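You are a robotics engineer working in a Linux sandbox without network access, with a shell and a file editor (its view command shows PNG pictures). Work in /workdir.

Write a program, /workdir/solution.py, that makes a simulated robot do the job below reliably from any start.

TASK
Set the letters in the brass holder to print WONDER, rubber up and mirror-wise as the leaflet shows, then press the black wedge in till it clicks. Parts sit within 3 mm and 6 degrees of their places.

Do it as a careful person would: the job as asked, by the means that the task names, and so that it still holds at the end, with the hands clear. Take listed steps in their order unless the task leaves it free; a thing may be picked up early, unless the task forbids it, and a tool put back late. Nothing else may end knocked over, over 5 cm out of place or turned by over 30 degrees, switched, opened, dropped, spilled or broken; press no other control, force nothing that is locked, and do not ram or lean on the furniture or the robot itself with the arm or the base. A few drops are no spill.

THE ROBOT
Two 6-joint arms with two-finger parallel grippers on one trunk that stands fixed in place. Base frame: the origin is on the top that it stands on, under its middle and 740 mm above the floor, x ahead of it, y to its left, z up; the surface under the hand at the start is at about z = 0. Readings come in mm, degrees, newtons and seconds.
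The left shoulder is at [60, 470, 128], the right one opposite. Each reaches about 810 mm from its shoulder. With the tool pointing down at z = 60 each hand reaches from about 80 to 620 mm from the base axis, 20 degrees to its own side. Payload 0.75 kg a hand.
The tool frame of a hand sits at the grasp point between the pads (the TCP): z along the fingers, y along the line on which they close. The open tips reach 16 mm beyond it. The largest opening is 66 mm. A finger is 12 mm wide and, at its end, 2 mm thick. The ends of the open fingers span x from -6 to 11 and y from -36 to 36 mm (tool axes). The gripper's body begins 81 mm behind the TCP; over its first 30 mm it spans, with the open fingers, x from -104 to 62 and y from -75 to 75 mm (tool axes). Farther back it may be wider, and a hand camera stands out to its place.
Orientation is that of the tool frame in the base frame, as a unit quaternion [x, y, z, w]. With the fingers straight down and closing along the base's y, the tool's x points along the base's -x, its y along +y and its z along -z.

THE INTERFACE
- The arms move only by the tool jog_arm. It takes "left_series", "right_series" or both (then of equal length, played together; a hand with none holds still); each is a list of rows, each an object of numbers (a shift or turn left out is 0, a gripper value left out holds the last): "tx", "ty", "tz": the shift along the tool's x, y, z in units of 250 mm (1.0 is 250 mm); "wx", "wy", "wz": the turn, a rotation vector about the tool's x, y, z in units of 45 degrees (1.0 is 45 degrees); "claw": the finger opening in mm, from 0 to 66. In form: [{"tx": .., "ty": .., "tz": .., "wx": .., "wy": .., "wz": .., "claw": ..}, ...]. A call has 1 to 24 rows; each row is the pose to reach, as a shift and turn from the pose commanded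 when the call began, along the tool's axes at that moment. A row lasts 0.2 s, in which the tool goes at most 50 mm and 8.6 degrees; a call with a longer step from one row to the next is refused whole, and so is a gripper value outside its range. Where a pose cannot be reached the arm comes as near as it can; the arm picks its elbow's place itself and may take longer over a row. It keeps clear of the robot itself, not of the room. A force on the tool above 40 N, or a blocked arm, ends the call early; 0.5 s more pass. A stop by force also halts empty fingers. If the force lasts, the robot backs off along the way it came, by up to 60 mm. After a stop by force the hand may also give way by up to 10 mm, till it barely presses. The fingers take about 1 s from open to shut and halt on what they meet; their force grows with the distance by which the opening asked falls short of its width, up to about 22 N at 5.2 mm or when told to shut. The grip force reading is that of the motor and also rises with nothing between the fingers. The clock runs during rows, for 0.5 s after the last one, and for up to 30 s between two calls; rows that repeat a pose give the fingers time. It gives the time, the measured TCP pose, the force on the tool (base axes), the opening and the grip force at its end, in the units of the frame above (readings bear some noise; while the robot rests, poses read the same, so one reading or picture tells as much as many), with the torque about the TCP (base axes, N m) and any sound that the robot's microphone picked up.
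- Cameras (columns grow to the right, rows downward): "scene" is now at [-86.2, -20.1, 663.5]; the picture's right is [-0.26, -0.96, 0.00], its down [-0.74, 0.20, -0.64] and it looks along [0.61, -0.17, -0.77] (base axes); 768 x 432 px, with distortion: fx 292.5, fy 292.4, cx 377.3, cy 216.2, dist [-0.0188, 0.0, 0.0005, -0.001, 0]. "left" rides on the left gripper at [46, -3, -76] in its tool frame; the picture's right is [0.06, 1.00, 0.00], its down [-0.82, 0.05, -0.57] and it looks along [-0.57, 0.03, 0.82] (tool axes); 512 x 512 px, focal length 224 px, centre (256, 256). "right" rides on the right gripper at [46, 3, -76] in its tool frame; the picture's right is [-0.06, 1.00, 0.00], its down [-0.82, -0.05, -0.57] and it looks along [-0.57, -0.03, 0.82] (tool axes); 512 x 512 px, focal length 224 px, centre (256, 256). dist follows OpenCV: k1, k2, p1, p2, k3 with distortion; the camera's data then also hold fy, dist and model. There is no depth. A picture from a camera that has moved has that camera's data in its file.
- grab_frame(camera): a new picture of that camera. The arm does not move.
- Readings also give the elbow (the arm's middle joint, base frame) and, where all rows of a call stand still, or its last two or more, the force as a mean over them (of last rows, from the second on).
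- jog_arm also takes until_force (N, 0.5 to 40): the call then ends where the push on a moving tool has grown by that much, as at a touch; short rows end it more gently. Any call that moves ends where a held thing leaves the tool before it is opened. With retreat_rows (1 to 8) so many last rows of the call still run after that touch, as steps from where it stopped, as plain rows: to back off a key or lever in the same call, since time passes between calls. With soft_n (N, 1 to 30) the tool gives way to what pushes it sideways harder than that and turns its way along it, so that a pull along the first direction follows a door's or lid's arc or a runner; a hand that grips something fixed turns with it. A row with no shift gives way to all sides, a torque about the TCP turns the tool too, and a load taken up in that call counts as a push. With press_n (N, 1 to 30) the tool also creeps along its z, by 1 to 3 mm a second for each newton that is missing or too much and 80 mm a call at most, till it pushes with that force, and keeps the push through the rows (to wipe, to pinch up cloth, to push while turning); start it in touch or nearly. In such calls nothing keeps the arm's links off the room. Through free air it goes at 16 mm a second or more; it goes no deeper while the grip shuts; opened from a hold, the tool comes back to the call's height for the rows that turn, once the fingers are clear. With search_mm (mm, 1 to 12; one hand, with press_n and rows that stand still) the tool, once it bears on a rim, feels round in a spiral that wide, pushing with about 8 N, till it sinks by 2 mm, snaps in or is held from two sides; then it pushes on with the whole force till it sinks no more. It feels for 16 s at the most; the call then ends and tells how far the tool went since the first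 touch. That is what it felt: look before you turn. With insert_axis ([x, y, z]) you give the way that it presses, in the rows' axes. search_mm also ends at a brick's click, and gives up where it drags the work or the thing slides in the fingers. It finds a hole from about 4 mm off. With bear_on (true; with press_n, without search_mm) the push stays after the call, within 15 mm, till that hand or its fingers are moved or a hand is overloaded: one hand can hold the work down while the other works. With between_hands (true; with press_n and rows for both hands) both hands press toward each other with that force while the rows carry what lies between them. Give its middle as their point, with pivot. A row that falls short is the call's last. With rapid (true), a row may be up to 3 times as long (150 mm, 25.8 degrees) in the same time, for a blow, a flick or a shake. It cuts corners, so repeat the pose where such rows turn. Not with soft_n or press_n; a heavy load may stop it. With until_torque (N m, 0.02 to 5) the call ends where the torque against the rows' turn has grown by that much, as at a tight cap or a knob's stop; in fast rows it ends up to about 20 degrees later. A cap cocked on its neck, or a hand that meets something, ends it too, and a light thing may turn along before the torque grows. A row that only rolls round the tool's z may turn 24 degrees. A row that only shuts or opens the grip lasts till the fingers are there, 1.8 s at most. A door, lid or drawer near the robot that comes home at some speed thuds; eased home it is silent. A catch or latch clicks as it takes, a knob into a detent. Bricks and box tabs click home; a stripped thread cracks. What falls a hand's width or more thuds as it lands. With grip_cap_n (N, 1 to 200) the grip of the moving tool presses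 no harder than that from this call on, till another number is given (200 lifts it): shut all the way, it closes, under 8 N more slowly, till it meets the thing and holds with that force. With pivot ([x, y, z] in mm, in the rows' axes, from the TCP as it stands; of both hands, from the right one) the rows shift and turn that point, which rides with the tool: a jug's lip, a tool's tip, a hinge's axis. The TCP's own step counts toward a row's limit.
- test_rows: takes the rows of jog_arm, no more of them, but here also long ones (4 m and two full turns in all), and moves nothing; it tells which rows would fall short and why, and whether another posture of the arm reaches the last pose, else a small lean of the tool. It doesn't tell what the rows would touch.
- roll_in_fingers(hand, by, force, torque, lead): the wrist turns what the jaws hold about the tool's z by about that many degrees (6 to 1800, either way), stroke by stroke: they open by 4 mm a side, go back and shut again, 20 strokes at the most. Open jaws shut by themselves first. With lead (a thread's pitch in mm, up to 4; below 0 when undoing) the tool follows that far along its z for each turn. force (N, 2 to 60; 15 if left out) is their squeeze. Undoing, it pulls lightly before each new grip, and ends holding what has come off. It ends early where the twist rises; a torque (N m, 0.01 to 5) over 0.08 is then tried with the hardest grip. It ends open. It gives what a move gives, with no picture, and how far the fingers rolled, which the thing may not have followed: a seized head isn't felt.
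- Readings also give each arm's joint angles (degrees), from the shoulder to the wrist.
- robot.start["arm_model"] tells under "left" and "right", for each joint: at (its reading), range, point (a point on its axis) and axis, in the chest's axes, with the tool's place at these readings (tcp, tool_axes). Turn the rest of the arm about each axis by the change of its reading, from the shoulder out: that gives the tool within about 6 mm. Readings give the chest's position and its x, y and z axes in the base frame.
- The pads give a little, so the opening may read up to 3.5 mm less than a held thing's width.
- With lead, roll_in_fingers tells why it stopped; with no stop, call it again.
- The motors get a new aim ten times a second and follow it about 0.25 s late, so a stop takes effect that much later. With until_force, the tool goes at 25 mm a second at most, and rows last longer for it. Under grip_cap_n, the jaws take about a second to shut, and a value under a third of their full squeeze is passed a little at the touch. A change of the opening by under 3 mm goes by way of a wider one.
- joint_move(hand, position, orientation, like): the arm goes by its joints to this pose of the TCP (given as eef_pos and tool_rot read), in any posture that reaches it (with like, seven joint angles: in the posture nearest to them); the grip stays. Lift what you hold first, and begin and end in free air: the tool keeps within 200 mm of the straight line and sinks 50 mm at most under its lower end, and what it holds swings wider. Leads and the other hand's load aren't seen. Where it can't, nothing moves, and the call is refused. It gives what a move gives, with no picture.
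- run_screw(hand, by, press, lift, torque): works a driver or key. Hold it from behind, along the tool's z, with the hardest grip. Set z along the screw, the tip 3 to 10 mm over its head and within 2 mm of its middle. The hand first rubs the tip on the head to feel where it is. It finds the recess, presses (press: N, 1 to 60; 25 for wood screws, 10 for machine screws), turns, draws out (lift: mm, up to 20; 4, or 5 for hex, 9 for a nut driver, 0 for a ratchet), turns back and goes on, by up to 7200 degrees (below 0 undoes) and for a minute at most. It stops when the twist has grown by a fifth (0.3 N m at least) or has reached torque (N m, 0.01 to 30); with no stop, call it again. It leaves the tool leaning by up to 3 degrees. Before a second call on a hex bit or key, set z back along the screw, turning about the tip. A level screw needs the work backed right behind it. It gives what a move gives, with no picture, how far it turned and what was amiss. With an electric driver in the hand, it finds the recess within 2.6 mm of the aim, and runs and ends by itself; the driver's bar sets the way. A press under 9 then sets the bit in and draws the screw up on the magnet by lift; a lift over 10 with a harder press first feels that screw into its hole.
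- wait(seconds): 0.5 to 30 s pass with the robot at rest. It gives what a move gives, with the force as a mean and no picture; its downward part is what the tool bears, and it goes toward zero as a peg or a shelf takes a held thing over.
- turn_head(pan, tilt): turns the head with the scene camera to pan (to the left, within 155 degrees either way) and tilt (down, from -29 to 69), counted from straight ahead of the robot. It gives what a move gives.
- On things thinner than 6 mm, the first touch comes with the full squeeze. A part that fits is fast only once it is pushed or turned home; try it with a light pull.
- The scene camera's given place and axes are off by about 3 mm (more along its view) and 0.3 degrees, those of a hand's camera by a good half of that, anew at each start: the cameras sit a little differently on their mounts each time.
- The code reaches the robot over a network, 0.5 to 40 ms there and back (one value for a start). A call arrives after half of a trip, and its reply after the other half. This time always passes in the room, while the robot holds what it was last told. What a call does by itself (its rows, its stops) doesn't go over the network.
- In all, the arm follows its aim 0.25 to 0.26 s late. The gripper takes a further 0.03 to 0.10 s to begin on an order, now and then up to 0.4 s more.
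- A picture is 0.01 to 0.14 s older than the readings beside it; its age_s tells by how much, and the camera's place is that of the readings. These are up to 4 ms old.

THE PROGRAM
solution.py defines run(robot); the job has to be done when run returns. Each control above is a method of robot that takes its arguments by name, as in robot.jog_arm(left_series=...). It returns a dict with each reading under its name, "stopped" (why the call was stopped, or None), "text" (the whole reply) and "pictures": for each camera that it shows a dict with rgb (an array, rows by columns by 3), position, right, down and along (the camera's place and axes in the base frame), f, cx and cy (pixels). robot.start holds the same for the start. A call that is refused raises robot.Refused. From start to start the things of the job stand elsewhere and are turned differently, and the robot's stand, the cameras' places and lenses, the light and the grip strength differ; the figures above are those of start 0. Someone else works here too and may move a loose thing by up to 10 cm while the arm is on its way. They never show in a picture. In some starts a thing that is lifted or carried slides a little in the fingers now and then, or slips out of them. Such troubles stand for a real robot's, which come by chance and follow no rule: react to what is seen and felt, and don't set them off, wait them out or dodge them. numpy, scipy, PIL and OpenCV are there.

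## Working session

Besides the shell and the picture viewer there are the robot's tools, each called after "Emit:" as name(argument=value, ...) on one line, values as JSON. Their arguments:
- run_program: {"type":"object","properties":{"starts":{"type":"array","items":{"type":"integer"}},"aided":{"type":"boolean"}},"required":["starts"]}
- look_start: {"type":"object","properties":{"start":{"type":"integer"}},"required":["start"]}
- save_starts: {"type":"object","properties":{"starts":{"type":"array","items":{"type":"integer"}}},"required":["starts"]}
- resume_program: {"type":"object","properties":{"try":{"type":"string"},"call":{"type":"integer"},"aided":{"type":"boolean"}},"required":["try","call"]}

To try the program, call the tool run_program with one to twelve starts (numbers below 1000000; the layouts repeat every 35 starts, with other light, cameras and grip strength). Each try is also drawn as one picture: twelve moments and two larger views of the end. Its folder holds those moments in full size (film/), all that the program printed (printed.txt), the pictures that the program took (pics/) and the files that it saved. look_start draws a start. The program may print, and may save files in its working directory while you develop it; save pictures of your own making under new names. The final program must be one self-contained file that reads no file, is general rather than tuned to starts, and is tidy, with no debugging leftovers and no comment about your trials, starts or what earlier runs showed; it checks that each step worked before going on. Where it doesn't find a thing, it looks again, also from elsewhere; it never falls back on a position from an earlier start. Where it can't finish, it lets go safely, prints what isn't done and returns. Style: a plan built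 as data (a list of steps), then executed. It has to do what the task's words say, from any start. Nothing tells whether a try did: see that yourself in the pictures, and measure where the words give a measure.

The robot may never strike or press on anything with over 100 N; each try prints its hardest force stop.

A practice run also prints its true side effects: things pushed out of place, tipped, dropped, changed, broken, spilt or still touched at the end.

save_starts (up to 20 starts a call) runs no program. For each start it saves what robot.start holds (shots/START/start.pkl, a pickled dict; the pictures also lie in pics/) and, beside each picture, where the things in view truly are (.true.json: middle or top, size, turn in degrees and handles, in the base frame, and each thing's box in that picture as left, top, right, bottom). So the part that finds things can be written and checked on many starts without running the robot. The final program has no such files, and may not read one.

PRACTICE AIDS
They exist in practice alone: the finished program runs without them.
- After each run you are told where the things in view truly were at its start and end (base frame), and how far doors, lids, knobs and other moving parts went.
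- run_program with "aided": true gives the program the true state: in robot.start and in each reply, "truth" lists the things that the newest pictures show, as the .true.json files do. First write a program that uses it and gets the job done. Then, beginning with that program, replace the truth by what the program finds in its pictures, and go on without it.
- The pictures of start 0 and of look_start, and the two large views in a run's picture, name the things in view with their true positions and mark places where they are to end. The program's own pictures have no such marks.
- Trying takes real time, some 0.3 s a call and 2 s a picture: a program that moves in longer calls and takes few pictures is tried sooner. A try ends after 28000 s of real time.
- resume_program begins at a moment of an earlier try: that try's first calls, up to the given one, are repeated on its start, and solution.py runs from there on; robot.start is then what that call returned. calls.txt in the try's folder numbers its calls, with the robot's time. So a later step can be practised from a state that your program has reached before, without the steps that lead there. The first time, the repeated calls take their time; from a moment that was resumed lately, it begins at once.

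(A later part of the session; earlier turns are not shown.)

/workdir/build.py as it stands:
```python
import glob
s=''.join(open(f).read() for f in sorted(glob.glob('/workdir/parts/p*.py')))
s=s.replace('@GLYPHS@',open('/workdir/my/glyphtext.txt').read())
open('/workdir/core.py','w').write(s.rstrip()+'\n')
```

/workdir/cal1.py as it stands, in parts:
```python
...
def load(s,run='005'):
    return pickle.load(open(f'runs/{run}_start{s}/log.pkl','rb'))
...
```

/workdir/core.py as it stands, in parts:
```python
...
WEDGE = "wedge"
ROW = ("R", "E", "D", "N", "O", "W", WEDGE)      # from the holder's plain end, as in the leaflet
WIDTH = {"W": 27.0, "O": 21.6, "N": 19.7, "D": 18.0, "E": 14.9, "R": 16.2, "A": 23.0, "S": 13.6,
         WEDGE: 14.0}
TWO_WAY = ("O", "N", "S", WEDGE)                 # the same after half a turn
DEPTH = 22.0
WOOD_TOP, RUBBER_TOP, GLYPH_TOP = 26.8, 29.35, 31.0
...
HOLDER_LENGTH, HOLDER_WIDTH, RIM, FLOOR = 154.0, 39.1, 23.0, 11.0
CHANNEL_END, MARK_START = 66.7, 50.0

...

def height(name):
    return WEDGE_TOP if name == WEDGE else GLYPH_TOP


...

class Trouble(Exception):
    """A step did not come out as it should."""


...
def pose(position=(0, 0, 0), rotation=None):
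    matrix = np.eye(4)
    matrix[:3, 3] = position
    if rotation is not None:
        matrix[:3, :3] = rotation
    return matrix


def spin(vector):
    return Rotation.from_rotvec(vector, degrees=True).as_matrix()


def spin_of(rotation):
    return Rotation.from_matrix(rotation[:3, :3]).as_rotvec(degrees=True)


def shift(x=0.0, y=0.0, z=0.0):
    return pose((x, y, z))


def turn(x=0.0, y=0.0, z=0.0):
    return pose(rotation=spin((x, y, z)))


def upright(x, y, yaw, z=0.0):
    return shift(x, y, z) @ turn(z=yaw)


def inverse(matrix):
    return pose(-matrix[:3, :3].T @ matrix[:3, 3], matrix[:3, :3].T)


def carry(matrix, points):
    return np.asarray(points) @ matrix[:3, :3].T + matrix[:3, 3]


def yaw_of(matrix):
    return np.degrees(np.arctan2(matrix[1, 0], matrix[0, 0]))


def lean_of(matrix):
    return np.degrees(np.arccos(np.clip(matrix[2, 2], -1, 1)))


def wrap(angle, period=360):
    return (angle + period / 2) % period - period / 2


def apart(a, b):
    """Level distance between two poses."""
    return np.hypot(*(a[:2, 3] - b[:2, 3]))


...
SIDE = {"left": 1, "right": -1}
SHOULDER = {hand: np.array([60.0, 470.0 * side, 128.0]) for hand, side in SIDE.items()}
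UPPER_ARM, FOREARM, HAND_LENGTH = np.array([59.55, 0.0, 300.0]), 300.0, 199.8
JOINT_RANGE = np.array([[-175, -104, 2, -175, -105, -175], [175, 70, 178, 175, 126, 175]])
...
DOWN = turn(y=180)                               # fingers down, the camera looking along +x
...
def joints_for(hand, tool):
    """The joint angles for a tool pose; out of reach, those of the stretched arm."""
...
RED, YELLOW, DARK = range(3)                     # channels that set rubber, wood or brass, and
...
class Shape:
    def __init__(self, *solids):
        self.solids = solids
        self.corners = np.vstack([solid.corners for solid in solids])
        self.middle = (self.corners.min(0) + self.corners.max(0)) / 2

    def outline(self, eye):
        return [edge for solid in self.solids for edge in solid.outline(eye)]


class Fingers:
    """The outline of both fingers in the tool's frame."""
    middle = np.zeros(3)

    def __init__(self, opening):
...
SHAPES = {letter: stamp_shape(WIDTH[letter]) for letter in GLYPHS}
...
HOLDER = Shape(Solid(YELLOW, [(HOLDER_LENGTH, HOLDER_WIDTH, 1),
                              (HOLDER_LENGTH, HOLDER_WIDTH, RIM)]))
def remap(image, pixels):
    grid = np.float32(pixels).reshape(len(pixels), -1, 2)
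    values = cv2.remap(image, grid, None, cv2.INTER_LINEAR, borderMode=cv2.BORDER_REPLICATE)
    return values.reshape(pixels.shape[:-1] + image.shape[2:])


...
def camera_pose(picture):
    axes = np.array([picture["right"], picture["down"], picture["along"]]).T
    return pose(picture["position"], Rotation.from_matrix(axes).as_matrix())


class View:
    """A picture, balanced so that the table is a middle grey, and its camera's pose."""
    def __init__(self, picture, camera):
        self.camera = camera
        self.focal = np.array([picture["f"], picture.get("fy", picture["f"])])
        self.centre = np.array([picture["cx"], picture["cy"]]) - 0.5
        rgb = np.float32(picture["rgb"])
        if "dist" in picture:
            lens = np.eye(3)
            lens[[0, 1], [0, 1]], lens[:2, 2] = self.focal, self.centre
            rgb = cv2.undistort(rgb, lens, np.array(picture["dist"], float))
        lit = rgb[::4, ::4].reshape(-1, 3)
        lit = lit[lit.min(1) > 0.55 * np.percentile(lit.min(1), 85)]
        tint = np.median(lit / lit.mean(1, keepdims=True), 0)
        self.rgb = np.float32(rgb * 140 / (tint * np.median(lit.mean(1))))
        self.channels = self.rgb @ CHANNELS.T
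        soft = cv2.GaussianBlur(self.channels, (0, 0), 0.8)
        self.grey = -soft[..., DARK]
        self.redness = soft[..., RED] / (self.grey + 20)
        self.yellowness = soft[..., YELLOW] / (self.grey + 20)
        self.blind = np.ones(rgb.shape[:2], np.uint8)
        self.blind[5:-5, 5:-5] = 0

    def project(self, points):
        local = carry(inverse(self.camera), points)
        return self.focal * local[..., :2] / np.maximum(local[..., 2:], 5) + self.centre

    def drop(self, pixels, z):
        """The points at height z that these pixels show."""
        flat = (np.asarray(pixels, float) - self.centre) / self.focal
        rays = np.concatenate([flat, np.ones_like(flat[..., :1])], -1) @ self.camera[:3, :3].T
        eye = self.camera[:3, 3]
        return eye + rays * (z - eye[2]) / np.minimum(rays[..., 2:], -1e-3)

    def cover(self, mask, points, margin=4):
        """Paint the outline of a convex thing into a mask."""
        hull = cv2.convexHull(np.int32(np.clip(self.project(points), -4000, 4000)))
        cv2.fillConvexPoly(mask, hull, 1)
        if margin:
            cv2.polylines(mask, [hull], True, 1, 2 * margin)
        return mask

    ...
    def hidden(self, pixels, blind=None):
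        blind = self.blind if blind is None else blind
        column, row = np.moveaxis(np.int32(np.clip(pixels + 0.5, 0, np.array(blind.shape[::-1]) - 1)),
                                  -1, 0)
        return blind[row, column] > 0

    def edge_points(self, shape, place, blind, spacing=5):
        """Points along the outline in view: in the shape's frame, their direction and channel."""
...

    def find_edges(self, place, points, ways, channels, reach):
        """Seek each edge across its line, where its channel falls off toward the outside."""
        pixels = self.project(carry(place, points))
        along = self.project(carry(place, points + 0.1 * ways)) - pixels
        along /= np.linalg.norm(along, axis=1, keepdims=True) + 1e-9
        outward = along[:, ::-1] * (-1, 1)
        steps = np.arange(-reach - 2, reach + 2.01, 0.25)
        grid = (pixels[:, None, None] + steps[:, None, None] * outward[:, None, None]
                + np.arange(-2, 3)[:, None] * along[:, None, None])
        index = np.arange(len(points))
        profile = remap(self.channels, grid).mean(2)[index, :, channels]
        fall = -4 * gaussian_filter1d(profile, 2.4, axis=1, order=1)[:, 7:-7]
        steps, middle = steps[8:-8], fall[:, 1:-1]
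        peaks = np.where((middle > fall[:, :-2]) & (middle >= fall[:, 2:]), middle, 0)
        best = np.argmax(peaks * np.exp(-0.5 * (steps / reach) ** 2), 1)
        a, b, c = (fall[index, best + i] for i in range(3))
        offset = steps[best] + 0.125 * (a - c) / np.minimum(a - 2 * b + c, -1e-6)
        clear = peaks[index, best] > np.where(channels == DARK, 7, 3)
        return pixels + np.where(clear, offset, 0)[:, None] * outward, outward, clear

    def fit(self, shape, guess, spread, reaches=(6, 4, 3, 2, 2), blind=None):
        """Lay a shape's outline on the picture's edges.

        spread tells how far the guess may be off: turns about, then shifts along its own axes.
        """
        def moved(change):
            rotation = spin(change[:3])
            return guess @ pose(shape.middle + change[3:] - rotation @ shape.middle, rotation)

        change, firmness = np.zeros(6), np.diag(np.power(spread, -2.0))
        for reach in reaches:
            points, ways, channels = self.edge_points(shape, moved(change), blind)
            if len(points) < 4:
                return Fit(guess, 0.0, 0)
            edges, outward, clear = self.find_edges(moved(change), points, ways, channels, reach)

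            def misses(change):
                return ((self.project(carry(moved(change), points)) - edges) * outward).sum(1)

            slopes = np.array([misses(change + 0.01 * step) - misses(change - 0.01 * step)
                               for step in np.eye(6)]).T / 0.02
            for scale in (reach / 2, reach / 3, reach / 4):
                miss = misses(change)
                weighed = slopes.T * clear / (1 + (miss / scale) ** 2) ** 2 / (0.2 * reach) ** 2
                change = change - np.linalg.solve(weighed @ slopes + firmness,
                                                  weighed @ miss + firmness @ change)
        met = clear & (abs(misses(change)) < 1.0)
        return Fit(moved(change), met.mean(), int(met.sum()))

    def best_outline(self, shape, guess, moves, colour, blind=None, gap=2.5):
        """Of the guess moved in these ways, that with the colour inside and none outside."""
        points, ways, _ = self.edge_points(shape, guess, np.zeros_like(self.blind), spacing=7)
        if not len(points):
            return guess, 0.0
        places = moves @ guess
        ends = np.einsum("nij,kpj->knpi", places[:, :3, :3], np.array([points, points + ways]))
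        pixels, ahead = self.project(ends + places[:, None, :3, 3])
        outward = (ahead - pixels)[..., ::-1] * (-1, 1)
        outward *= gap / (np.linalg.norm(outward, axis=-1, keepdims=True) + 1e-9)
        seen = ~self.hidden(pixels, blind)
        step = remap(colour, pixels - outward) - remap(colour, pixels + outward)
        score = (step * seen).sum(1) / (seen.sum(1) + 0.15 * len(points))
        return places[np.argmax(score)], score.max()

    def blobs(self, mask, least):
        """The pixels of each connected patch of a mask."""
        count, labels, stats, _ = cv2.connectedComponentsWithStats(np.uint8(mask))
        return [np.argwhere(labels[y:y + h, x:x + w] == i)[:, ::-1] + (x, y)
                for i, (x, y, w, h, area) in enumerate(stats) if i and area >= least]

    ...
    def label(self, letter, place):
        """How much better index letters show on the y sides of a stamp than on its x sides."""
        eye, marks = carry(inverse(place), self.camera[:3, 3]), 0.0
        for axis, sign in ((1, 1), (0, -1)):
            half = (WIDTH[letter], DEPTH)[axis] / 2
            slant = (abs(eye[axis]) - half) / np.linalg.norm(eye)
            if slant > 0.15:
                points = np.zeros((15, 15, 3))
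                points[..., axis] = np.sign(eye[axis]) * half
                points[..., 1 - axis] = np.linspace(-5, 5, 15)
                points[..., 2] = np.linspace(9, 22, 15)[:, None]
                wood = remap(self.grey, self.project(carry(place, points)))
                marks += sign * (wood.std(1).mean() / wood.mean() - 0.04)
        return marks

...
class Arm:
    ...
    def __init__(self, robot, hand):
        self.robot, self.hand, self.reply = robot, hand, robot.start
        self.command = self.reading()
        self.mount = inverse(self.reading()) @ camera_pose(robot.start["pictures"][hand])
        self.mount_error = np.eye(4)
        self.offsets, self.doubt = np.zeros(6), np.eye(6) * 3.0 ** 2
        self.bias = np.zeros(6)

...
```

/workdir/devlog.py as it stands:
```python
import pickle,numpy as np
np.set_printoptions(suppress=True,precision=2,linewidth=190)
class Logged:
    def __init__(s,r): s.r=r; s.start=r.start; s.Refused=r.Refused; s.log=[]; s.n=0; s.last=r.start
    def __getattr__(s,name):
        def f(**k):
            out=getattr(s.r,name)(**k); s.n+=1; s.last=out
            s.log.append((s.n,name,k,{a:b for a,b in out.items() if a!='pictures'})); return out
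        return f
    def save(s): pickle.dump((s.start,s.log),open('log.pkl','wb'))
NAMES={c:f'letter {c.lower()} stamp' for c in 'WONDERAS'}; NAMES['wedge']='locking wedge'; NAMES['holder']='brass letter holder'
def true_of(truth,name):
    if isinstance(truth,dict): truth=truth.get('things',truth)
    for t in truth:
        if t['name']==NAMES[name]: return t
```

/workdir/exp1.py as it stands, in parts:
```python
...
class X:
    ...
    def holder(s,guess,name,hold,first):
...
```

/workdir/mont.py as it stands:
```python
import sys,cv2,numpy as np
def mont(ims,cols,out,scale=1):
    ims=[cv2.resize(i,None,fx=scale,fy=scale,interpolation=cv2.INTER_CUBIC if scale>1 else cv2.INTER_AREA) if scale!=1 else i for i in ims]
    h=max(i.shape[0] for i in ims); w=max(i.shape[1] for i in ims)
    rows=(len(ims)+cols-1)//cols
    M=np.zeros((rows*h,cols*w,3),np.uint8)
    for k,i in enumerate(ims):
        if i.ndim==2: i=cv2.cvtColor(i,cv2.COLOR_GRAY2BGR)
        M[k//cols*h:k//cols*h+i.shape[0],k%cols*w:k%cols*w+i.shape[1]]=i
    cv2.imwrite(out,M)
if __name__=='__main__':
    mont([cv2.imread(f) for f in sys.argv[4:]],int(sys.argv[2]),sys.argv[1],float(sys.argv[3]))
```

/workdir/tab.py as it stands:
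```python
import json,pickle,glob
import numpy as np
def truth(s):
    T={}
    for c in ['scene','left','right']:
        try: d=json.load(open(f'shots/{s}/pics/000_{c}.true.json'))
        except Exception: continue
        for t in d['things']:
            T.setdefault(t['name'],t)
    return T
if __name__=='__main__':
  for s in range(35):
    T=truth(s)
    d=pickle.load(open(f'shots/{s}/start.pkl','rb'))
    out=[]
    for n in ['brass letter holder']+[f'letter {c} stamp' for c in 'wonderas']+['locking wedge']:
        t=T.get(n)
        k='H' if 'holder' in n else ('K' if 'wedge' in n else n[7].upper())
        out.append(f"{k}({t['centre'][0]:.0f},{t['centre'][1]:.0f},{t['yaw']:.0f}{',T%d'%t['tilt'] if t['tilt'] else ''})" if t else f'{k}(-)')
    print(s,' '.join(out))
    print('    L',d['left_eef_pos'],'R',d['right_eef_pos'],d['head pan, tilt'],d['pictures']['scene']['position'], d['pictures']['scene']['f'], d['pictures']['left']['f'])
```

View /workdir/my/a.png

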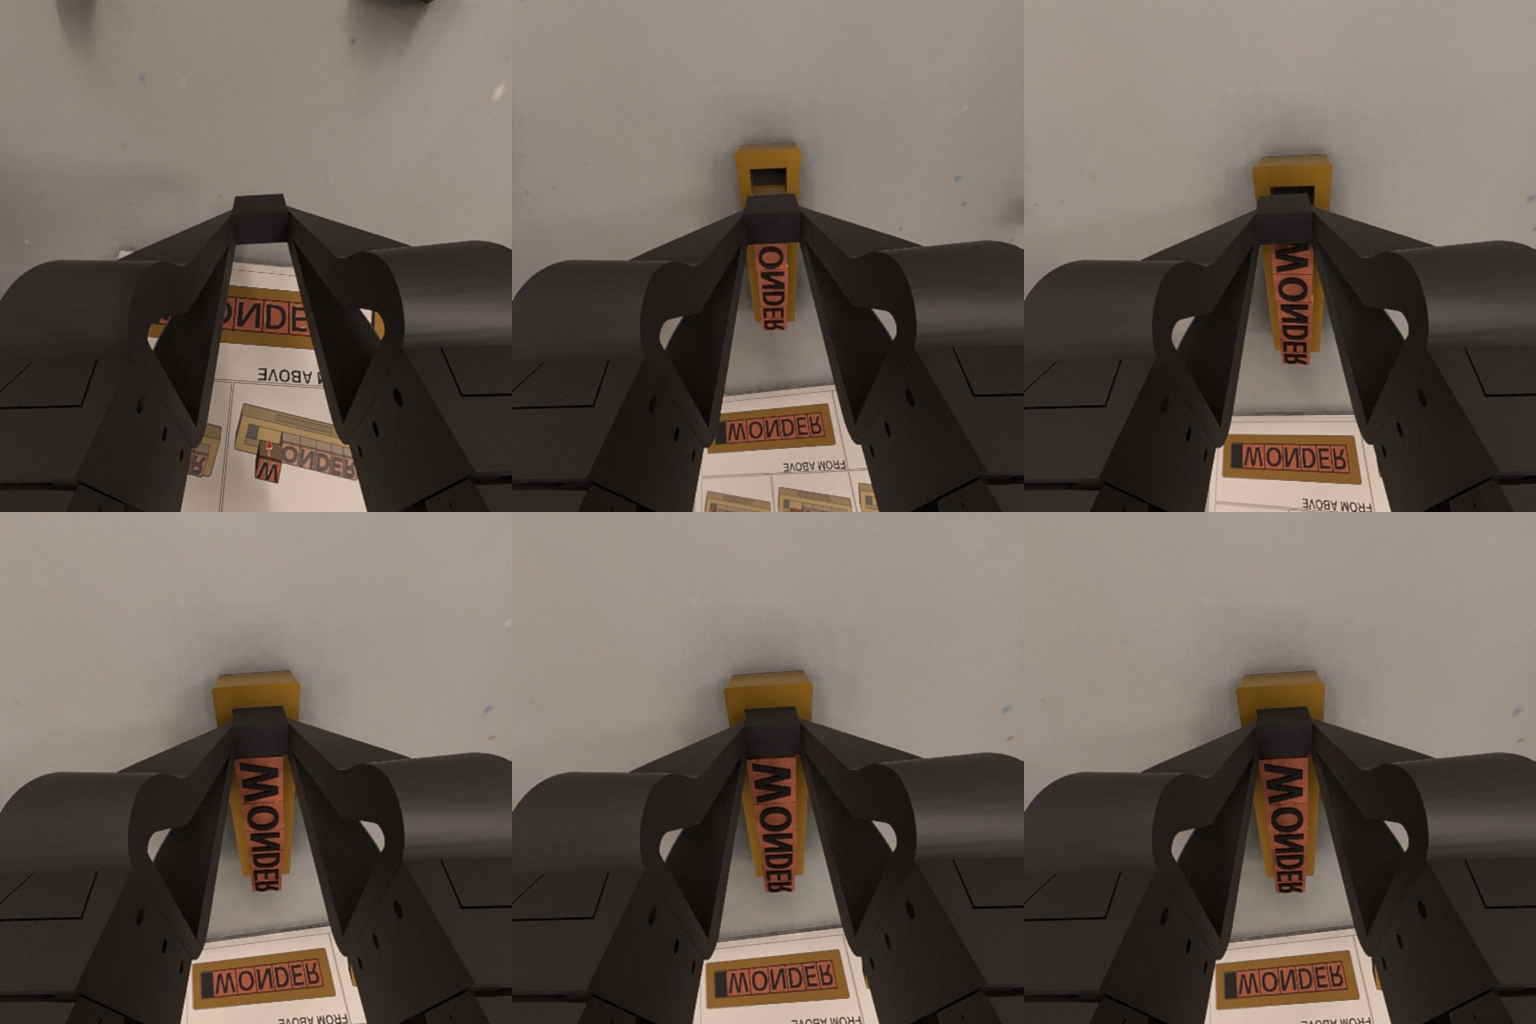

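```bash
cd /workdir
cat > v1.py <<'E'
import pickle,sys
from core import *
from mont import mont
def topview(v,x0=-50,x1=700,y0=-720,y1=300,step=2.5,z=0):
    xs=np.arange(x1,x0,-step); ys=np.arange(y1,y0,-step)
    P=np.stack(np.broadcast_arrays(xs[:,None],ys[None,:],z),-1)
    return remap(v.rgb,v.project(P))
if __name__=='__main__':
    ims=[]
    for s in map(int,sys.argv[1:]):
        p=pickle.load(open(f'shots/{s}/start.pkl','rb'))['pictures']['scene']
        v=View(p,camera_pose(p)); im=np.uint8(np.clip(topview(v),0,255))[...,::-1].copy()
        for y in (-595,-650): cv2.line(im,(int((300-y)/2.5),0),(int((300-y)/2.5),12),(0,0,255),1)
        cv2.putText(im,str(s),(5,290),0,0.6,(0,255,255),1); ims.append(im)
    mont(ims,4,'my/a.png',0.95)
E
python3 v1.py 0 4 8 13 16 21 22 28 31 5 9 33
python3 - <<'E'
import sys; sys.path.insert(0,'/workdir')
from tab import *
for s in range(35):
    T=truth(s); L=[]
    for c in ['scene','left','right']:
        d=json.load(open(f'/workdir/shots/{s}/pics/000_{c}.true.json'))
        L+=[(tuple(t['centre'][:2]),t['yaw']) for t in d['things'] if t['name']=='leaflet' and t['centre'][1]<200]
    ys=[t['centre'][1] for n,t in T.items() if 'stamp' in n or 'wedge' in n]
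    print(s,set(L),min(ys),end=' | ')
E
```

```text
0 {((631.0, -218.0), -89.0)} -494.0 | 1 set() -410.0 | 2 set() -410.0 | 3 set() -453.0 | 4 set() -410.0 | 5 {((573.0, -193.0), -92.0)} -427.0 | 6 set() -409.0 | 7 {((505.0, -176.0), -98.0)} -410.0 | 8 set() -460.0 | 9 set() -512.0 | 10 set() -410.0 | 11 {((605.0, -177.0), -90.0)} -410.0 | 12 {((608.0, -187.0), -91.0)} -437.0 | 13 {((617.0, -236.0), -91.0)} -410.0 | 14 set() -460.0 | 15 {((564.0, -187.0), -89.0)} -410.0 | 16 set() -410.0 | 17 {((629.0, -165.0), -89.0)} -410.0 | 18 {((613.0, -275.0), -94.0)} -460.0 | 19 {((619.0, -212.0), -90.0)} -479.0 | 20 {((580.0, -236.0), -89.0)} -410.0 | 21 {((622.0, -185.0), -89.0)} -501.0 | 22 {((589.0, -205.0), -91.0)} -567.0 | 23 set() -463.0 | 24 set() -460.0 | 25 set() -481.0 | 26 {((615.0, -229.0), -91.0)} -410.0 | 27 set() -486.0 | 28 {((512.0, -205.0), -89.0)} -507.0 | 29 {((621.0, -169.0), -90.0)} -410.0 | 30 {((589.0, -195.0), -95.0)} -410.0 | 31 set() -410.0 | 32 set() -410.0 | 33 set() -408.0 | 34 {((629.0, -218.0), -89.0)} -497.0 | 
```

View /workdir/my/a.png

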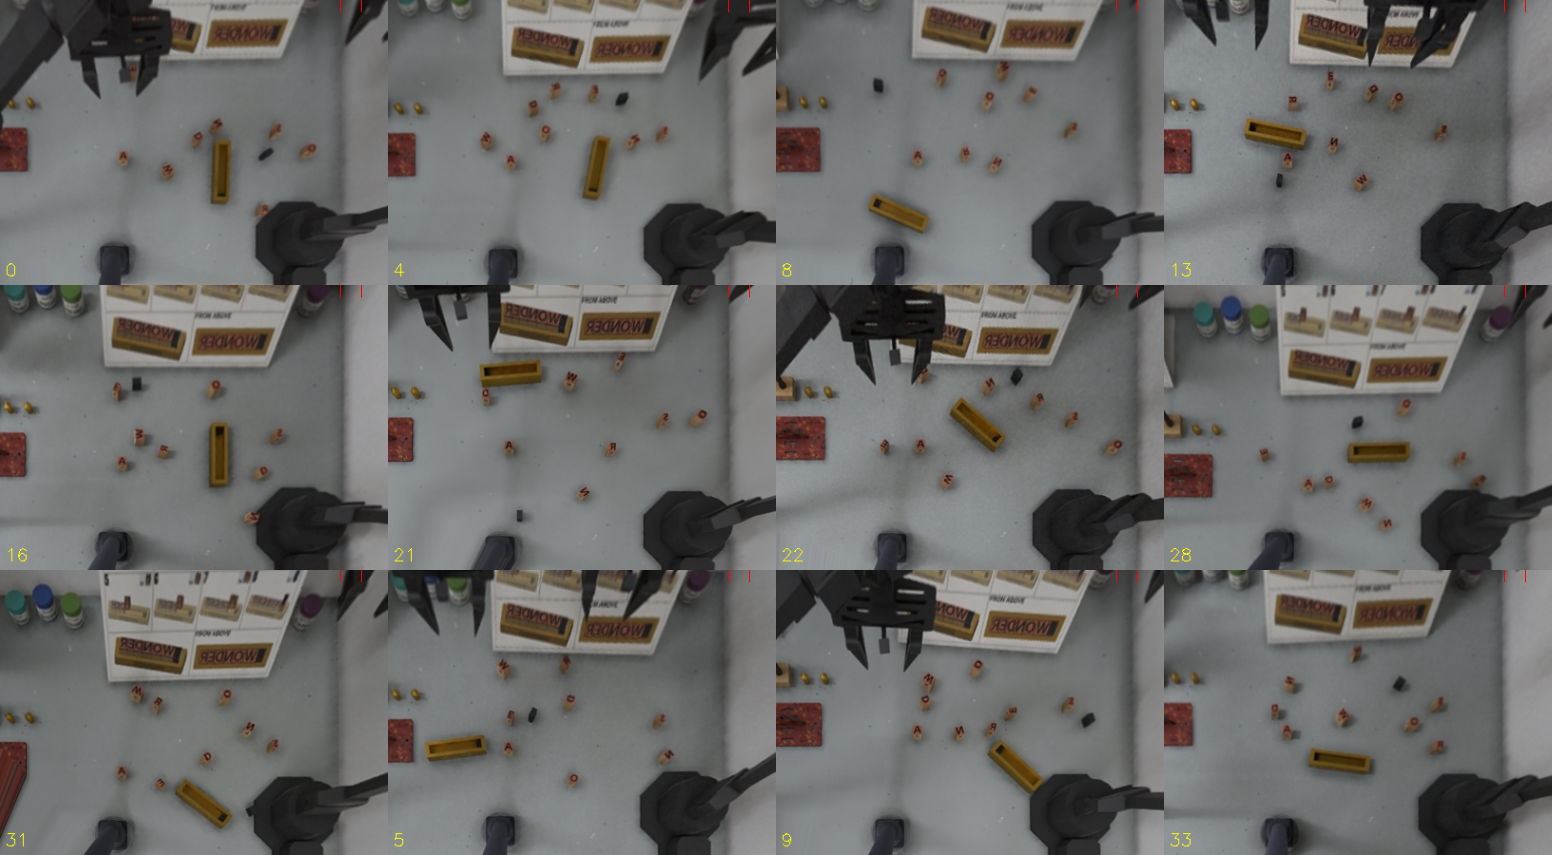

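```bash
cd /workdir && python3 - <<'E'
s=open('parts/p1.py').read()
a=s.index("def height(name)"); b=s.index("class Trouble")
s=s[:a]+'''def row_end(name):
    """Where along the holder the pieces that come before this one end."""
    return -CHANNEL_END + sum(WIDTH[before] for before in ROW[:ROW.index(name)])


def slot(name):
    """Where the middle of a piece belongs along the holder."""
    return row_end(name) + WIDTH[name] / 2 + (name == WEDGE)


'''+s[b:]
a=s.index("def wrap(")
s=s[:a]+'''def righting(place):
    """The least turn that lays a block flat on one of its faces."""
    up = place[:3, np.argmax(abs(place[2, :3]))]
    axis = np.cross(up * np.sign(up[2]), (0, 0, 1))
    return np.degrees(axis / np.sinc(np.arcsin(np.linalg.norm(axis)) / np.pi))


def turned(place, vector, point):
    """A pose turned in the base frame about one of its own points."""
    pivot = pose(carry(place, point))
    return pivot @ turn(*vector) @ inverse(pivot) @ place


def angle_between(a, b):
    return np.linalg.norm(spin_of(inverse(a) @ b))


def nudges(place, xs, ys, yaws):
    """A pose shifted along its own level axes and turned about the vertical, in all these ways."""
    frame = upright(*place[:2, 3], yaw_of(place))
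    grid = np.array(list(itertools.product(xs, ys, yaws)), float)
    moves = np.tile(np.eye(4), (len(grid), 1, 1))
    moves[:, :3, :3], moves[:, :2, 3] = spin(grid[:, 2:] * (0, 0, 1)), grid[:, :2]
    return frame @ moves @ inverse(frame) @ place


'''+s[a:]
s=s.replace("CHANNEL_END, MARK_START = 66.7, 50.0","CHANNEL_END, MARK = 66.7, 58.0                   # the dark mark on the floor is the wedge's place")
open('parts/p1.py','w').write(s)

s=open('parts/p2.py').read()
s=s.replace('''        self.middle = (self.corners.min(0) + self.corners.max(0)) / 2

    def outline(self, eye):
        return [edge for solid in self.solids for edge in solid.outline(eye)]
''','''        self.middle = (self.corners.min(0) + self.corners.max(0)) / 2

    def outline(self, eye):
        return [edge for solid in self.solids for edge in solid.outline(eye)]

    def resting(self, rotation, x, y, z=0.0):
        """Its pose when it rests at height z, turned so, with its middle over x, y."""
        middle, lowest = carry(rotation, self.middle), carry(rotation, self.corners)[:, 2].min()
        return shift(x - middle[0], y - middle[1], z - lowest) @ rotation
''')
s=s.replace('''        self.yellowness = soft[..., YELLOW] / (self.grey + 20)
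''','''        self.yellowness = soft[..., YELLOW] / (self.grey + 20)
        self.warmth = self.redness + 1.4 * self.yellowness
''')
s=s.replace('''        column, row = np.moveaxis(np.int32(np.clip(pixels + 0.5, 0, np.array(blind.shape[::-1]) - 1)),
                                  -1, 0)
        return blind[row, column] > 0
''','''        pixels = np.int32(np.clip(pixels + 0.5, 0, np.array(blind.shape[::-1]) - 1))
        return blind[pixels[..., 1], pixels[..., 0]] > 0

    def sample(self, image, points):
        return remap(image, self.project(points))
''')
s=s.replace("def find_edges(self, place, points, ways, channels, reach):","def find_edges(self, place, points, ways, channels, reach, on_brass):")
s=s.replace('''        steps, middle = steps[8:-8], fall[:, 1:-1]
''','''        if on_brass:
            fall[channels == YELLOW] = abs(fall[channels == YELLOW])
        steps, middle = steps[8:-8], fall[:, 1:-1]
''')
s=s.replace("reaches=(6, 4, 3, 2, 2), blind=None):","reaches=(6, 4, 3, 2, 2), blind=None, on_brass=False):")
s=s.replace('''            edges, outward, clear = self.find_edges(moved(change), points, ways, channels, reach)
''','''            edges, outward, clear = self.find_edges(moved(change), points, ways, channels, reach,
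                                                    on_brass)
''')
a=s.index("    def best_outline("); b=s.index("    def blobs(")
s=s[:a]+'''    def best_outline(self, shape, places, colour, blind=None, gap=2.5):
        """Of these poses, which lie round the middle one, that with the colour only inside."""
        guess = places[len(places) // 2]
        points, ways, _ = self.edge_points(shape, guess, np.zeros_like(self.blind), spacing=7)
        if not len(points):
            return guess
        ends = np.einsum("nij,kpj->knpi", places[:, :3, :3], np.array([points, points + ways]))
        pixels, ahead = self.project(ends + places[:, None, :3, 3])
        outward = (ahead - pixels)[..., ::-1] * (-1, 1)
        outward *= gap / (np.linalg.norm(outward, axis=-1, keepdims=True) + 1e-9)
        seen = ~self.hidden(pixels, blind)
        step = remap(colour, pixels - outward) - remap(colour, pixels + outward)
        score = (step * seen).sum(1) / (seen.sum(1) + 0.15 * len(points))
        far = np.linalg.norm(places[:, :3, 3] - guess[:3, 3], axis=1)
        return places[np.argmax(score * (1 - far / 400))]

'''+s[b:]
s=s.replace('''        pixels = self.project(carry(place, points))
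        return -remap(self.rgb[..., 0].copy(), pixels)''','''        return -self.sample(self.rgb, carry(place, points))[..., 0]''')
s=s.replace("wood = remap(self.grey, self.project(carry(place, points)))","wood = self.sample(self.grey, carry(place, points))")
s=s.rstrip()+'''

    def match_blob(self, name, pixels, rests, z):
        """The way of resting in which a piece best covers a blob: (overlap, pose)."""
        shape, corner = SHAPES[name], pixels.min(0) - 20
        seen = np.zeros(np.ptp(pixels, axis=0)[::-1] + 40, np.uint8)
        cv2.fillConvexPoly(seen, cv2.convexHull(np.int32(pixels - corner)), 1)
        if name != WEDGE:
            grid = np.moveaxis(np.indices(seen.shape)[::-1], 0, -1) + corner
            seen += seen & ((remap(self.redness, grid) > 0.24) | (remap(self.grey, grid) < 45))
        middle, results = np.argwhere(seen).mean(0)[::-1] + corner, []
        for rest, yaw in itertools.product(rests, range(0, 360, 10)):
            rotation = turn(z=yaw) @ rest
            level = carry(shape.resting(rotation, 0, 0, z), shape.middle)[2]
            place = shape.resting(rotation, *self.drop(middle, level)[:2], z)
            above = carry(inverse(place), self.camera[:3, 3])[2] > WOOD_TOP
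            drawn = np.zeros_like(seen)
            for value, solid in list(enumerate(shape.solids, 1))[::1 if above else -1]:
                outline = self.project(carry(place, solid.corners)) - corner
                cv2.fillConvexPoly(drawn, cv2.convexHull(np.int32(outline * 8)), value, shift=3)
            either = (seen > 0) | (drawn > 0)
            results.append(((seen == drawn)[either].mean(), place))
        return max(results, key=lambda result: result[0])
'''
open('parts/p2.py','w').write(s+"\n\n")
E
cat > parts/p4.py <<'E'
# --------------------------------------------------------------------------------------- the room

BODY = np.array([[[-30, -75, -112], [30, 75, -81]], [[-106, -23, -135], [-30, 23, -81]],
                 [[30, -10, -90], [62, 10, -66]], [[-32, -32, -220], [32, 32, -112]]], float)
BODY += np.array([[-8], [8]])                    # boxes round the hand, with a margin
FIXED = np.array([(10, 0, z, 28) for z in range(0, 480, 30)]        # balls round the head's post
                 + [(*shoulder[:2], z, 62) for shoulder in SHOULDER.values() for z in (40, 110)]
                 + [(*shoulder[:2] + 82 * spin((0, 0, angle))[:2, 0], 3, 18)
                    for shoulder in SHOULDER.values() for angle in range(0, 360, 15)])
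RIM_BALLS = np.array([(x, y, RIM - 5, 5) for x in range(-72, 73, 6) for y in (-15, 15)]
                     + [(x, y, RIM - 5, 5) for x in (-72, 72) for y in (-8, 0, 8)], float)
LEAFLET_LEAN, LONGEST_SPAN = np.radians(36), 594.0
FINGERTIP = np.array([3.0, 0.0, 17.0])
TUMBLED = (turn(y=90), turn(x=90), turn(x=180))


def finger_boxes(opening):
    one = np.array([[[-4, 0, 6], [10, 5, 18]], [[-7, 0, -6], [13, 12, 6]],
                    [[-15, 0, -30], [16, 24, -6]], [[-20, 0, -81], [20, 40, -30]]], float)
    one[..., 1] += opening / 2
    return np.concatenate([one, np.sort(one * (1, -1, 1), axis=1)])


def within_reach(hand, tool):
    """A pose drawn in toward the shoulder as far as the arm needs it."""
    wrist = tool[:3, 3] - HAND_LENGTH * tool[:3, 2] - SHOULDER[hand]
    part = np.sqrt((LONGEST_SPAN - 4) ** 2 - wrist[2] ** 2) / np.hypot(*wrist[:2])
    return shift(*wrist[:2] * min(part - 1, 0)) @ tool


def grasp_width(name, hold):
    return np.ptp(SHAPES[name].corners @ hold[:3, 1])


def holds(name, piece):
    """The ways to take a piece from above, as (effort, the tool's pose in the piece's frame)."""
    corners = carry(piece, SHAPES[name].corners)
    x, y, _ = carry(piece, SHAPES[name].middle)
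    z = max(corners[:, 2].max() - 7.4, corners[:, 2].min() + 11)
    for axis in np.argsort(abs(piece[2, :3]))[:2]:
        across = np.degrees(np.arctan2(piece[1, axis], piece[0, axis]))
        for side, pitch in itertools.product((90, -90), (0, 12, -12, 24, -24, 34, -36, -48)):
            tool = upright(x, y, across + side, z) @ turn(y=pitch) @ DOWN @ shift(z=6)
            yield abs(pitch) / 12, inverse(piece) @ tool @ pose(-FINGERTIP)


class Room:
    """What is known of the things on the table."""

    def __init__(self):
        self.wall, self.leaflet = -590.0, upright(430, -200, 0)
        self.holder = None
        self.row = []            # the pieces that are set
        self.pieces = {}         # the poses of the loose ones that have been told apart
        self.spots = []          # where the head saw something small
        self.shades = []         # a raster over the table, what the head sees worst coming first

    def on_table(self, points):
        x, y = points[..., 0], points[..., 1]
        return ((carry(inverse(self.leaflet), points)[..., 0] < -4) & (x > -40)
                & (y > self.wall + 8) & (y < 235))

    def in_holder(self, point, margin=0.0):
        if self.holder is None:
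            return False
        x, y, _ = abs(carry(inverse(self.holder), point))
        return x < HOLDER_LENGTH / 2 + margin and y < HOLDER_WIDTH / 2 + margin

    def seat(self, name):
        return self.holder @ shift(slot(name), 0, FLOOR)

    def middle(self, name):
        return carry(self.pieces[name], SHAPES[name].middle)

    def map_bounds(self, view):
        """Find the dark foot of the side wall and the bright foot of the leaflet."""
        ys = np.arange(-700.0, -540.0)
        floor = np.stack(np.broadcast_arrays(np.arange(200.0, 460, 5)[:, None], ys, 0), -1)
        profile = np.median(view.sample(view.grey, floor), 0)
        self.wall = ys[np.argmax(gaussian_filter1d(profile, 14) - gaussian_filter1d(profile, 3))]
        places = nudges(upright(0, -200, 0), range(360, 620, 3), [0], range(-12, 13))
        line = np.array([(x, y, 0, 1) for y in range(-150, 151, 10) for x in (-5, 5)])
        grey = view.sample(view.grey, np.einsum("nij,pj->npi", places[:, :3], line))
        step = np.minimum(grey[:, 1::2] - grey[:, ::2], 50).mean(1)
        self.leaflet = places[np.argmax(step - 0.05 * places[:, 0, 3])]

    def map_holder(self, view, table):
        """Find the holder, but not which way round it lies; tells whether it was found."""
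        fits = []
        for pixels in view.blobs(table & (view.yellowness > 0.42), 80):
            (x, y), (a, b), yaw = cv2.minAreaRect(np.float32(view.drop(pixels, 15)[:, :2]))
            if max(a, b) > 80:
                places = nudges(upright(x, y, yaw + 90 * (b > a)), range(-40, 41, 4),
                                range(-9, 10, 3), range(-8, 9, 2))
                guess = view.best_outline(HOLDER, places, np.clip(view.yellowness, 0, 0.6))
                fits.append(view.fit(HOLDER, guess, (0.1, 0.1, 4, 6, 6, 0.5), (3, 2, 2)))
        fit = max(fits, key=lambda fit: fit.count, default=None)
        if fit is None or fit.share < 0.4:
            return False
        yaw = yaw_of(fit.pose)
        if self.holder is not None:
            yaw = yaw_of(self.holder) + wrap(yaw - yaw_of(self.holder), 180)
        self.holder = upright(*fit.pose[:2, 3], yaw)
        return True

    def survey(self, view):
        """Take stock from the head's picture; tells whether the holder is in it."""
        self.map_bounds(view)
        grid = np.moveaxis(np.indices(view.grey.shape)[::-1], 0, -1)
        table = self.on_table(view.drop(grid, 0)) & (view.blind == 0)
        found = self.map_holder(view, table)
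        if found:
            table &= view.cover(np.zeros_like(view.blind), carry(self.holder, HOLDER.corners), 1) == 0
        self.spots = []
        for mask in (view.warmth > 0.25, (view.grey < 75) & (view.warmth < 0.2)):
            for pixels in view.blobs(mask & table, 12):
                points = view.drop(pixels, 16)
                if np.ptp(points, axis=0).max() < 70:
                    self.spots.append(points.mean(0))
        raster = np.array(list(itertools.product((90, 200, 310, 420), range(-520, 200, 130), [16])))
        around = np.array(list(itertools.product(range(-60, 61, 10), range(-60, 61, 10), [0])))
        light = view.sample(view.grey, raster[:, None] + around).mean(1)
        self.shades = [point for point in raster[np.argsort(light)]
                       if self.on_table(point) and np.hypot(*(point - SHOULDER["right"])[:2]) > 90]
        return found

    def strangers(self):
        """The spots at which no known piece stands."""
        return [spot for spot in self.spots if not self.in_holder(spot, 6) and all(
            np.hypot(*(spot - self.middle(name))[:2]) > 26 for name in self.pieces)]

    def forget(self, name):
        point = self.middle(name)
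        self.spots = [spot for spot in self.spots if np.hypot(*(spot - point)[:2]) > 26]
        del self.pieces[name]

    def balls(self, without=None, holder=True):
        """Balls (x, y, z, radius) round all that stands about."""
        balls = [FIXED] + [[(*spot, 16)] for spot in self.strangers()]
        balls += [[(*self.middle(name), 16)] for name in self.pieces if name != without]
        if holder and self.holder is not None:
            balls.append(np.c_[carry(self.holder, RIM_BALLS[:, :3]), RIM_BALLS[:, 3]])
            balls += [[(*carry(self.seat(name), (0, 0, 21)), 10)] for name in self.row]
        return np.vstack(balls)

    def clearance(self, hand, tool, opening, balls):
        """How many mm a pose is from touching something or from the arm's limits."""
        joints = joints_for(hand, tool)
        wrist = tool[:3, 3] - HAND_LENGTH * tool[:3, 2]
        limits = (LONGEST_SPAN - np.linalg.norm(wrist - SHOULDER[hand]), joints[4] - 14,
                  3 * np.min((joints - JOINT_RANGE[0], JOINT_RANGE[1] - joints)) - 24)
        crook = SHOULDER[hand][1] + 300 * np.prod(np.sin(np.radians(joints[:2])))
        boxes = np.concatenate([BODY, finger_boxes(opening)])
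        local = carry(inverse(tool), balls[:, :3])[:, None]
        outside = np.maximum(np.maximum(boxes[:, 0] - local, local - boxes[:, 1]), 0)
        loose = (np.linalg.norm(outside, axis=-1) - balls[:, 3:]).min()
        corners = carry(tool, boxes[:, np.indices((2, 2, 2)).reshape(3, 8).T, range(3)])
        _, y, z = corners.reshape(-1, 3).T
        behind = carry(inverse(self.leaflet), corners)[..., 0].ravel()
        leaflet = z * np.sin(LEAFLET_LEAN) - behind * np.cos(LEAFLET_LEAN)
        other_job = np.minimum(np.maximum(235 - y, z - 60), np.maximum(275 - y, z - 145))
        return min(*limits, crook - self.wall - 42, loose, z.min(), y.min() - self.wall - 4,
                   leaflet.min(), other_job.min())

    def strain(self, hand, tools, opening, balls):
        """What it costs to bring the tool to these poses; infinite where it does not fit."""
        least = np.inf
        for tool in tools:
            least = min(least, self.clearance(hand, tool, opening, balls))
            if least < -4:
                return np.inf
        return max(0, 12 - least) / 8 + max(0, -least) * 2 + 0.5 * (hand == "left")

    def table_strain(self, hand, name, tool, hold):
        return self.strain(hand, (tool, shift(z=26) @ tool), grasp_width(name, hold) + 12,
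                           self.balls(without=name))

    def seats(self, hand, name, hold):
        """The ways to set a piece that is held so, as (cost, its pose in the holder)."""
        tip = carry(hold, FINGERTIP)
        if abs(hold[1, 1]) < 0.98 or hold[2, 2] > -0.79 or tip[2] < RIM - FLOOR + 1.5:
            return []
        balls, found = self.balls(without=name, holder=False), []
        for half in range(1 + (name in TWO_WAY)):
            seat = shift(slot(name), 0, FLOOR) @ turn(z=180 * half)
            tools = [self.holder @ shift(x, 0, z) @ seat @ hold for x, z in ((0, 0), (6, 36))]
            found.append((self.strain(hand, tools, DEPTH + 10, balls), seat))
        return [(cost, seat) for cost, seat in found if cost < np.inf]

    def free_places(self, name):
        """Roomy places on the table, the handiest first."""
        balls = self.balls(without=name)
        places = np.array(list(itertools.product(range(170, 420, 30), range(-390, 130, 30), [16])))
        room = (np.linalg.norm(places[:, None] - balls[:, :3], axis=-1) - balls[:, 3]).min(1)
        room = np.minimum(room, -carry(inverse(self.leaflet), places)[:, 0] - 40)
        cost = np.linalg.norm(places - (280, -130, 16), axis=1) - 4 * np.minimum(room, 75)
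        return places[np.argsort(cost)][room[np.argsort(cost)] > 34]

    def can_set(self, name, piece):
        """Whether a hand can take a piece from this pose straight into the holder."""
        return any(self.table_strain(hand, name, piece @ hold, hold) + cost + effort < 4
                   for effort, hold in holds(name, piece) if effort < 3 for hand in SIDE
                   for cost, _ in self.seats(hand, name, hold))

    def stopover(self, hand, name, hold, piece):
        """A pose on the table from which a piece that is held so is nearer to being set."""
        quarters = [turn(*hold[:3, 1] * 90 * count) for count in (0, 1, -1)]
        rests = [pose(rotation=(piece @ quarter)[:3, :3]) for quarter in quarters]
        rests = [turn(*righting(rest)) @ rest for rest in rests]
        rests = sorted((rest for rest in rests if (rest @ hold)[2, 2] < -0.55), key=lean_of)
        for rest, (x, y, _) in itertools.product(rests[:1], self.free_places(name)):
            options = []
            for yaw in range(0, 360, 30):
                goal = SHAPES[name].resting(turn(z=yaw) @ rest, x, y)
                options.append((self.table_strain(hand, name, goal @ hold, hold), yaw, goal))
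            for cost, _, goal in sorted(options):
                if cost < 1.6 and (lean_of(goal) > 45 or self.can_set(name, goal)):
                    return goal
        return None

    def picks(self, name):
        """The ways to pick a loose piece up, as (hand, hold), the best first."""
        piece, options = self.pieces[name], []
        for hand, (effort, hold) in itertools.product(SIDE, holds(name, piece)):
            cost = effort + self.table_strain(hand, name, piece @ hold, hold)
            if cost < np.inf:
                if lean_of(piece) < 45:
                    cost += min([6] + [effort + cost for cost, _ in self.seats(hand, name, hold)])
                else:
                    cost += 0 if self.rights(piece, hold) else 20
                options.append((cost + 0.01 * (hold[2, 0] > 0), len(options), hand, hold))
        return [option[2:] for option in sorted(options)]

    @staticmethod
    def rights(piece, hold):
        """Whether a quarter turn of the wrist brings a tumbled piece nearer to standing."""
        rests = (piece @ turn(*hold[:3, 1] * angle) for angle in (90, -90))
        return any(lean_of(rest) < lean_of(piece) - 45 and (rest @ hold)[2, 2] < -0.55
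                   and (rest @ hold)[2, 0] > -0.84 for rest in rests)


E
python3 build.py
cat > v2.py <<'E'
import pickle,time,sys
from core import *
from tab import truth
from devlog import NAMES
for s in range(35):
    p=pickle.load(open(f'shots/{s}/start.pkl','rb'))['pictures']['scene']
    v=View(p,camera_pose(p)); r=Room(); t=time.time(); ok=r.survey(v); t=time.time()-t; T=truth(s)
    h=T[NAMES['holder']]; H=upright(*h['centre'][:2],h['yaw'])
    P={n:upright(*T[NAMES[n]]['centre'][:2],T[NAMES[n]]['yaw']) for n in WIDTH if NAMES[n] in T}
    sp=np.array(r.spots); d={n:np.hypot(*(sp[:,:2]-q[:2,3]).T).min() for n,q in P.items()}
    extra=[tuple(np.int32(x[:2]).tolist()) for x in sp if min(np.hypot(*(x[:2]-q[:2,3])) for q in P.values())>15]
    print(s,'wall',r.wall,'leaf %.0f %.0f'%(r.leaflet[0,3],yaw_of(r.leaflet)),'H',ok and '%.0f %.1f'%(apart(r.holder,H),wrap(yaw_of(r.holder)-h['yaw'],180)),'miss',[n for n in d if d[n]>15],'front %.0f'%max(carry(inverse(r.leaflet),q[:3,3])[0] for q in P.values()),extra,'%.1fs'%t)
E
python3 v2.py
```

```text
0 wall -595.0 leaf 543 1 H 7 -0.1 miss [] front -54 [(417, 215), (500, 216), (333, -259), (269, 223)] 0.1s
1 wall -587.0 leaf 540 0 H 10 0.4 miss [] front -141 [(413, 220), (273, -17)] 0.1s
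2 wall -591.0 leaf 510 -5 H 8 0.4 miss [] front -72 [(401, 218), (262, -19)] 0.1s
3 wall -588.0 leaf 528 1 H 5 0.6 miss ['W', 'D'] front -65 [(411, 221), (271, -15)] 0.1s
4 wall -591.0 leaf 507 1 H 2 0.1 miss [] front -54 [(403, 215), (265, -22), (487, -514)] 0.1s
5 wall -580.0 leaf 483 -1 H 5 0.4 miss [] front -50 [(360, 221), (437, -553), (459, -164)] 0.1s
6 wall -593.0 leaf 528 2 H 2 -0.4 miss [] front -112 [(340, -410), (412, 218), (270, -18), (288, -222), (306, 226)] 0.1s
7 wall -595.0 leaf 405 -7 H 6 0.3 miss [] front -65 [(305, 212), (389, -158), (400, -79), (281, -142), (158, -39), (142, 221)] 0.1s
8 wall -647.0 leaf 546 -1 H 6 -0.5 miss [] front -56 [(419, 171), (418, 221), (276, -69), (106, -12)] 0.1s
9 wall -634.0 leaf 498 -4 H 3 0.0 miss [] front -64 [(402, 168), (403, 217), (463, -54), (481, 14), (395, 204)] 0.1s
10 wall -582.0 leaf 426 5 H 6 0.6 miss [] front -63 [(353, 222), (214, -15), (324, 71), (205, -30)] 0.1s
11 wall -594.0 leaf 516 0 H 3 -0.5 miss ['W'] front -55 [(478, 49), (414, 220), (478, 0), (469, 69)] 0.1s
12 wall -597.0 leaf 522 -1 H 5 -0.3 miss [] front -84 [(412, 217), (495, -310), (420, -284), (369, 12), (344, -22), (281, -68), (260, -37), (403, 205), (284, 224)] 0.0s
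13 wall -599.0 leaf 531 -1 H 6 -0.3 miss [] front -62 [(413, 215), (423, -242), (399, -306), (263, -40), (197, -218), (265, 222)] 0.1s
14 wall -636.0 leaf 483 -2 H 4 0.4 miss [] front -80 [(358, 218), (358, 168), (220, -68)] 0.1s
15 wall -592.0 leaf 465 1 H 4 0.1 miss [] front -143 [(356, 217)] 0.1s
16 wall -599.0 leaf 486 0 H 6 0.0 miss [] front -67 [(366, 219), (223, -20), (401, -269), (279, -427), (397, -22), (183, -382), (279, -82), (244, -139), (359, 206), (214, -37), (242, 226), (207, 226)] 0.1s
17 wall -582.0 leaf 531 1 H 7 -0.2 miss [] front -57 [(401, 221), (479, 25), (291, -140), (219, -142), (228, -89), (398, 211), (249, -31), (190, -111), (193, -44)] 0.1s
18 wall -634.0 leaf 528 -4 H 6 0.1 miss ['wedge'] front -147 [(271, -65), (411, 174), (410, 220), (337, -345), (275, 180)] 0.1s
19 wall -586.0 leaf 528 0 H 5 0.4 miss [] front -93 [(407, 217), (497, 12), (285, 223)] 0.1s
20 wall -604.0 leaf 483 1 H 7 -0.1 miss [] front -154 [(357, 214), (449, 69), (450, -45)] 0.1s
21 wall -593.0 leaf 525 1 H 4 -0.3 miss [] front -37 [(403, 220), (503, -324), (503, -291), (449, -105), (253, -33), (398, 208)] 0.1s
22 wall -646.0 leaf 492 -1 H 5 -0.3 miss [] front -40 [(406, 158), (406, 208), (460, 55), (400, 193)] 0.1s
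23 wall -590.0 leaf 516 -2 H 4 0.3 miss [] front -68 [(402, 217)] 0.1s
24 wall -639.0 leaf 483 -3 H 0 0.4 miss [] front -57 [(358, 169), (219, -70), (357, 218), (409, -308), (277, -471), (310, -321), (323, -2), (228, -130), (211, -87)] 0.0s
25 wall -596.0 leaf 516 -3 H 2 -0.4 miss [] front -91 [(411, 215), (269, -22)] 0.1s
26 wall -594.0 leaf 519 0 H 3 -0.3 miss [] front -55 [(408, 214), (476, 65), (494, -7), (474, -69), (435, -195), (259, -47), (250, -75)] 0.1s
27 wall -597.0 leaf 513 0 H 2 0.4 miss [] front -147 [(338, -413), (408, 217), (268, -21)] 0.0s
28 wall -645.0 leaf 414 1 H 11 -0.8 miss [] front -46 [(167, -77), (308, 159), (309, 208)] 0.1s
29 wall -591.0 leaf 528 -1 H 5 0.0 miss [] front -86 [(410, 212), (432, 11)] 0.0s
30 wall -596.0 leaf 507 -6 H 7 0.1 miss [] front -144 [(420, 217), (480, -73), (493, 56)] 0.0s
31 wall -585.0 leaf 414 1 H 7 0.5 miss ['wedge'] front -40 [(161, -20), (301, 216), (389, -59), (350, -76), (152, -34), (297, 203)] 0.0s
32 wall -597.0 leaf 519 2 H 3 0.4 miss [] front -89 [(408, 215), (268, -23)] 0.0s
33 wall -586.0 leaf 519 3 H 3 0.3 miss [] front -48 [(335, -408), (403, 214), (266, -22), (454, -208), (322, -418), (376, -45), (273, -358), (287, -179), (307, -7), (214, -415), (257, -41), (266, 219), (172, -240)] 0.1s
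34 wall -597.0 leaf 540 1 H 5 -0.0 miss [] front -59 [(410, 216), (505, 9), (488, 86)] 0.0s
```

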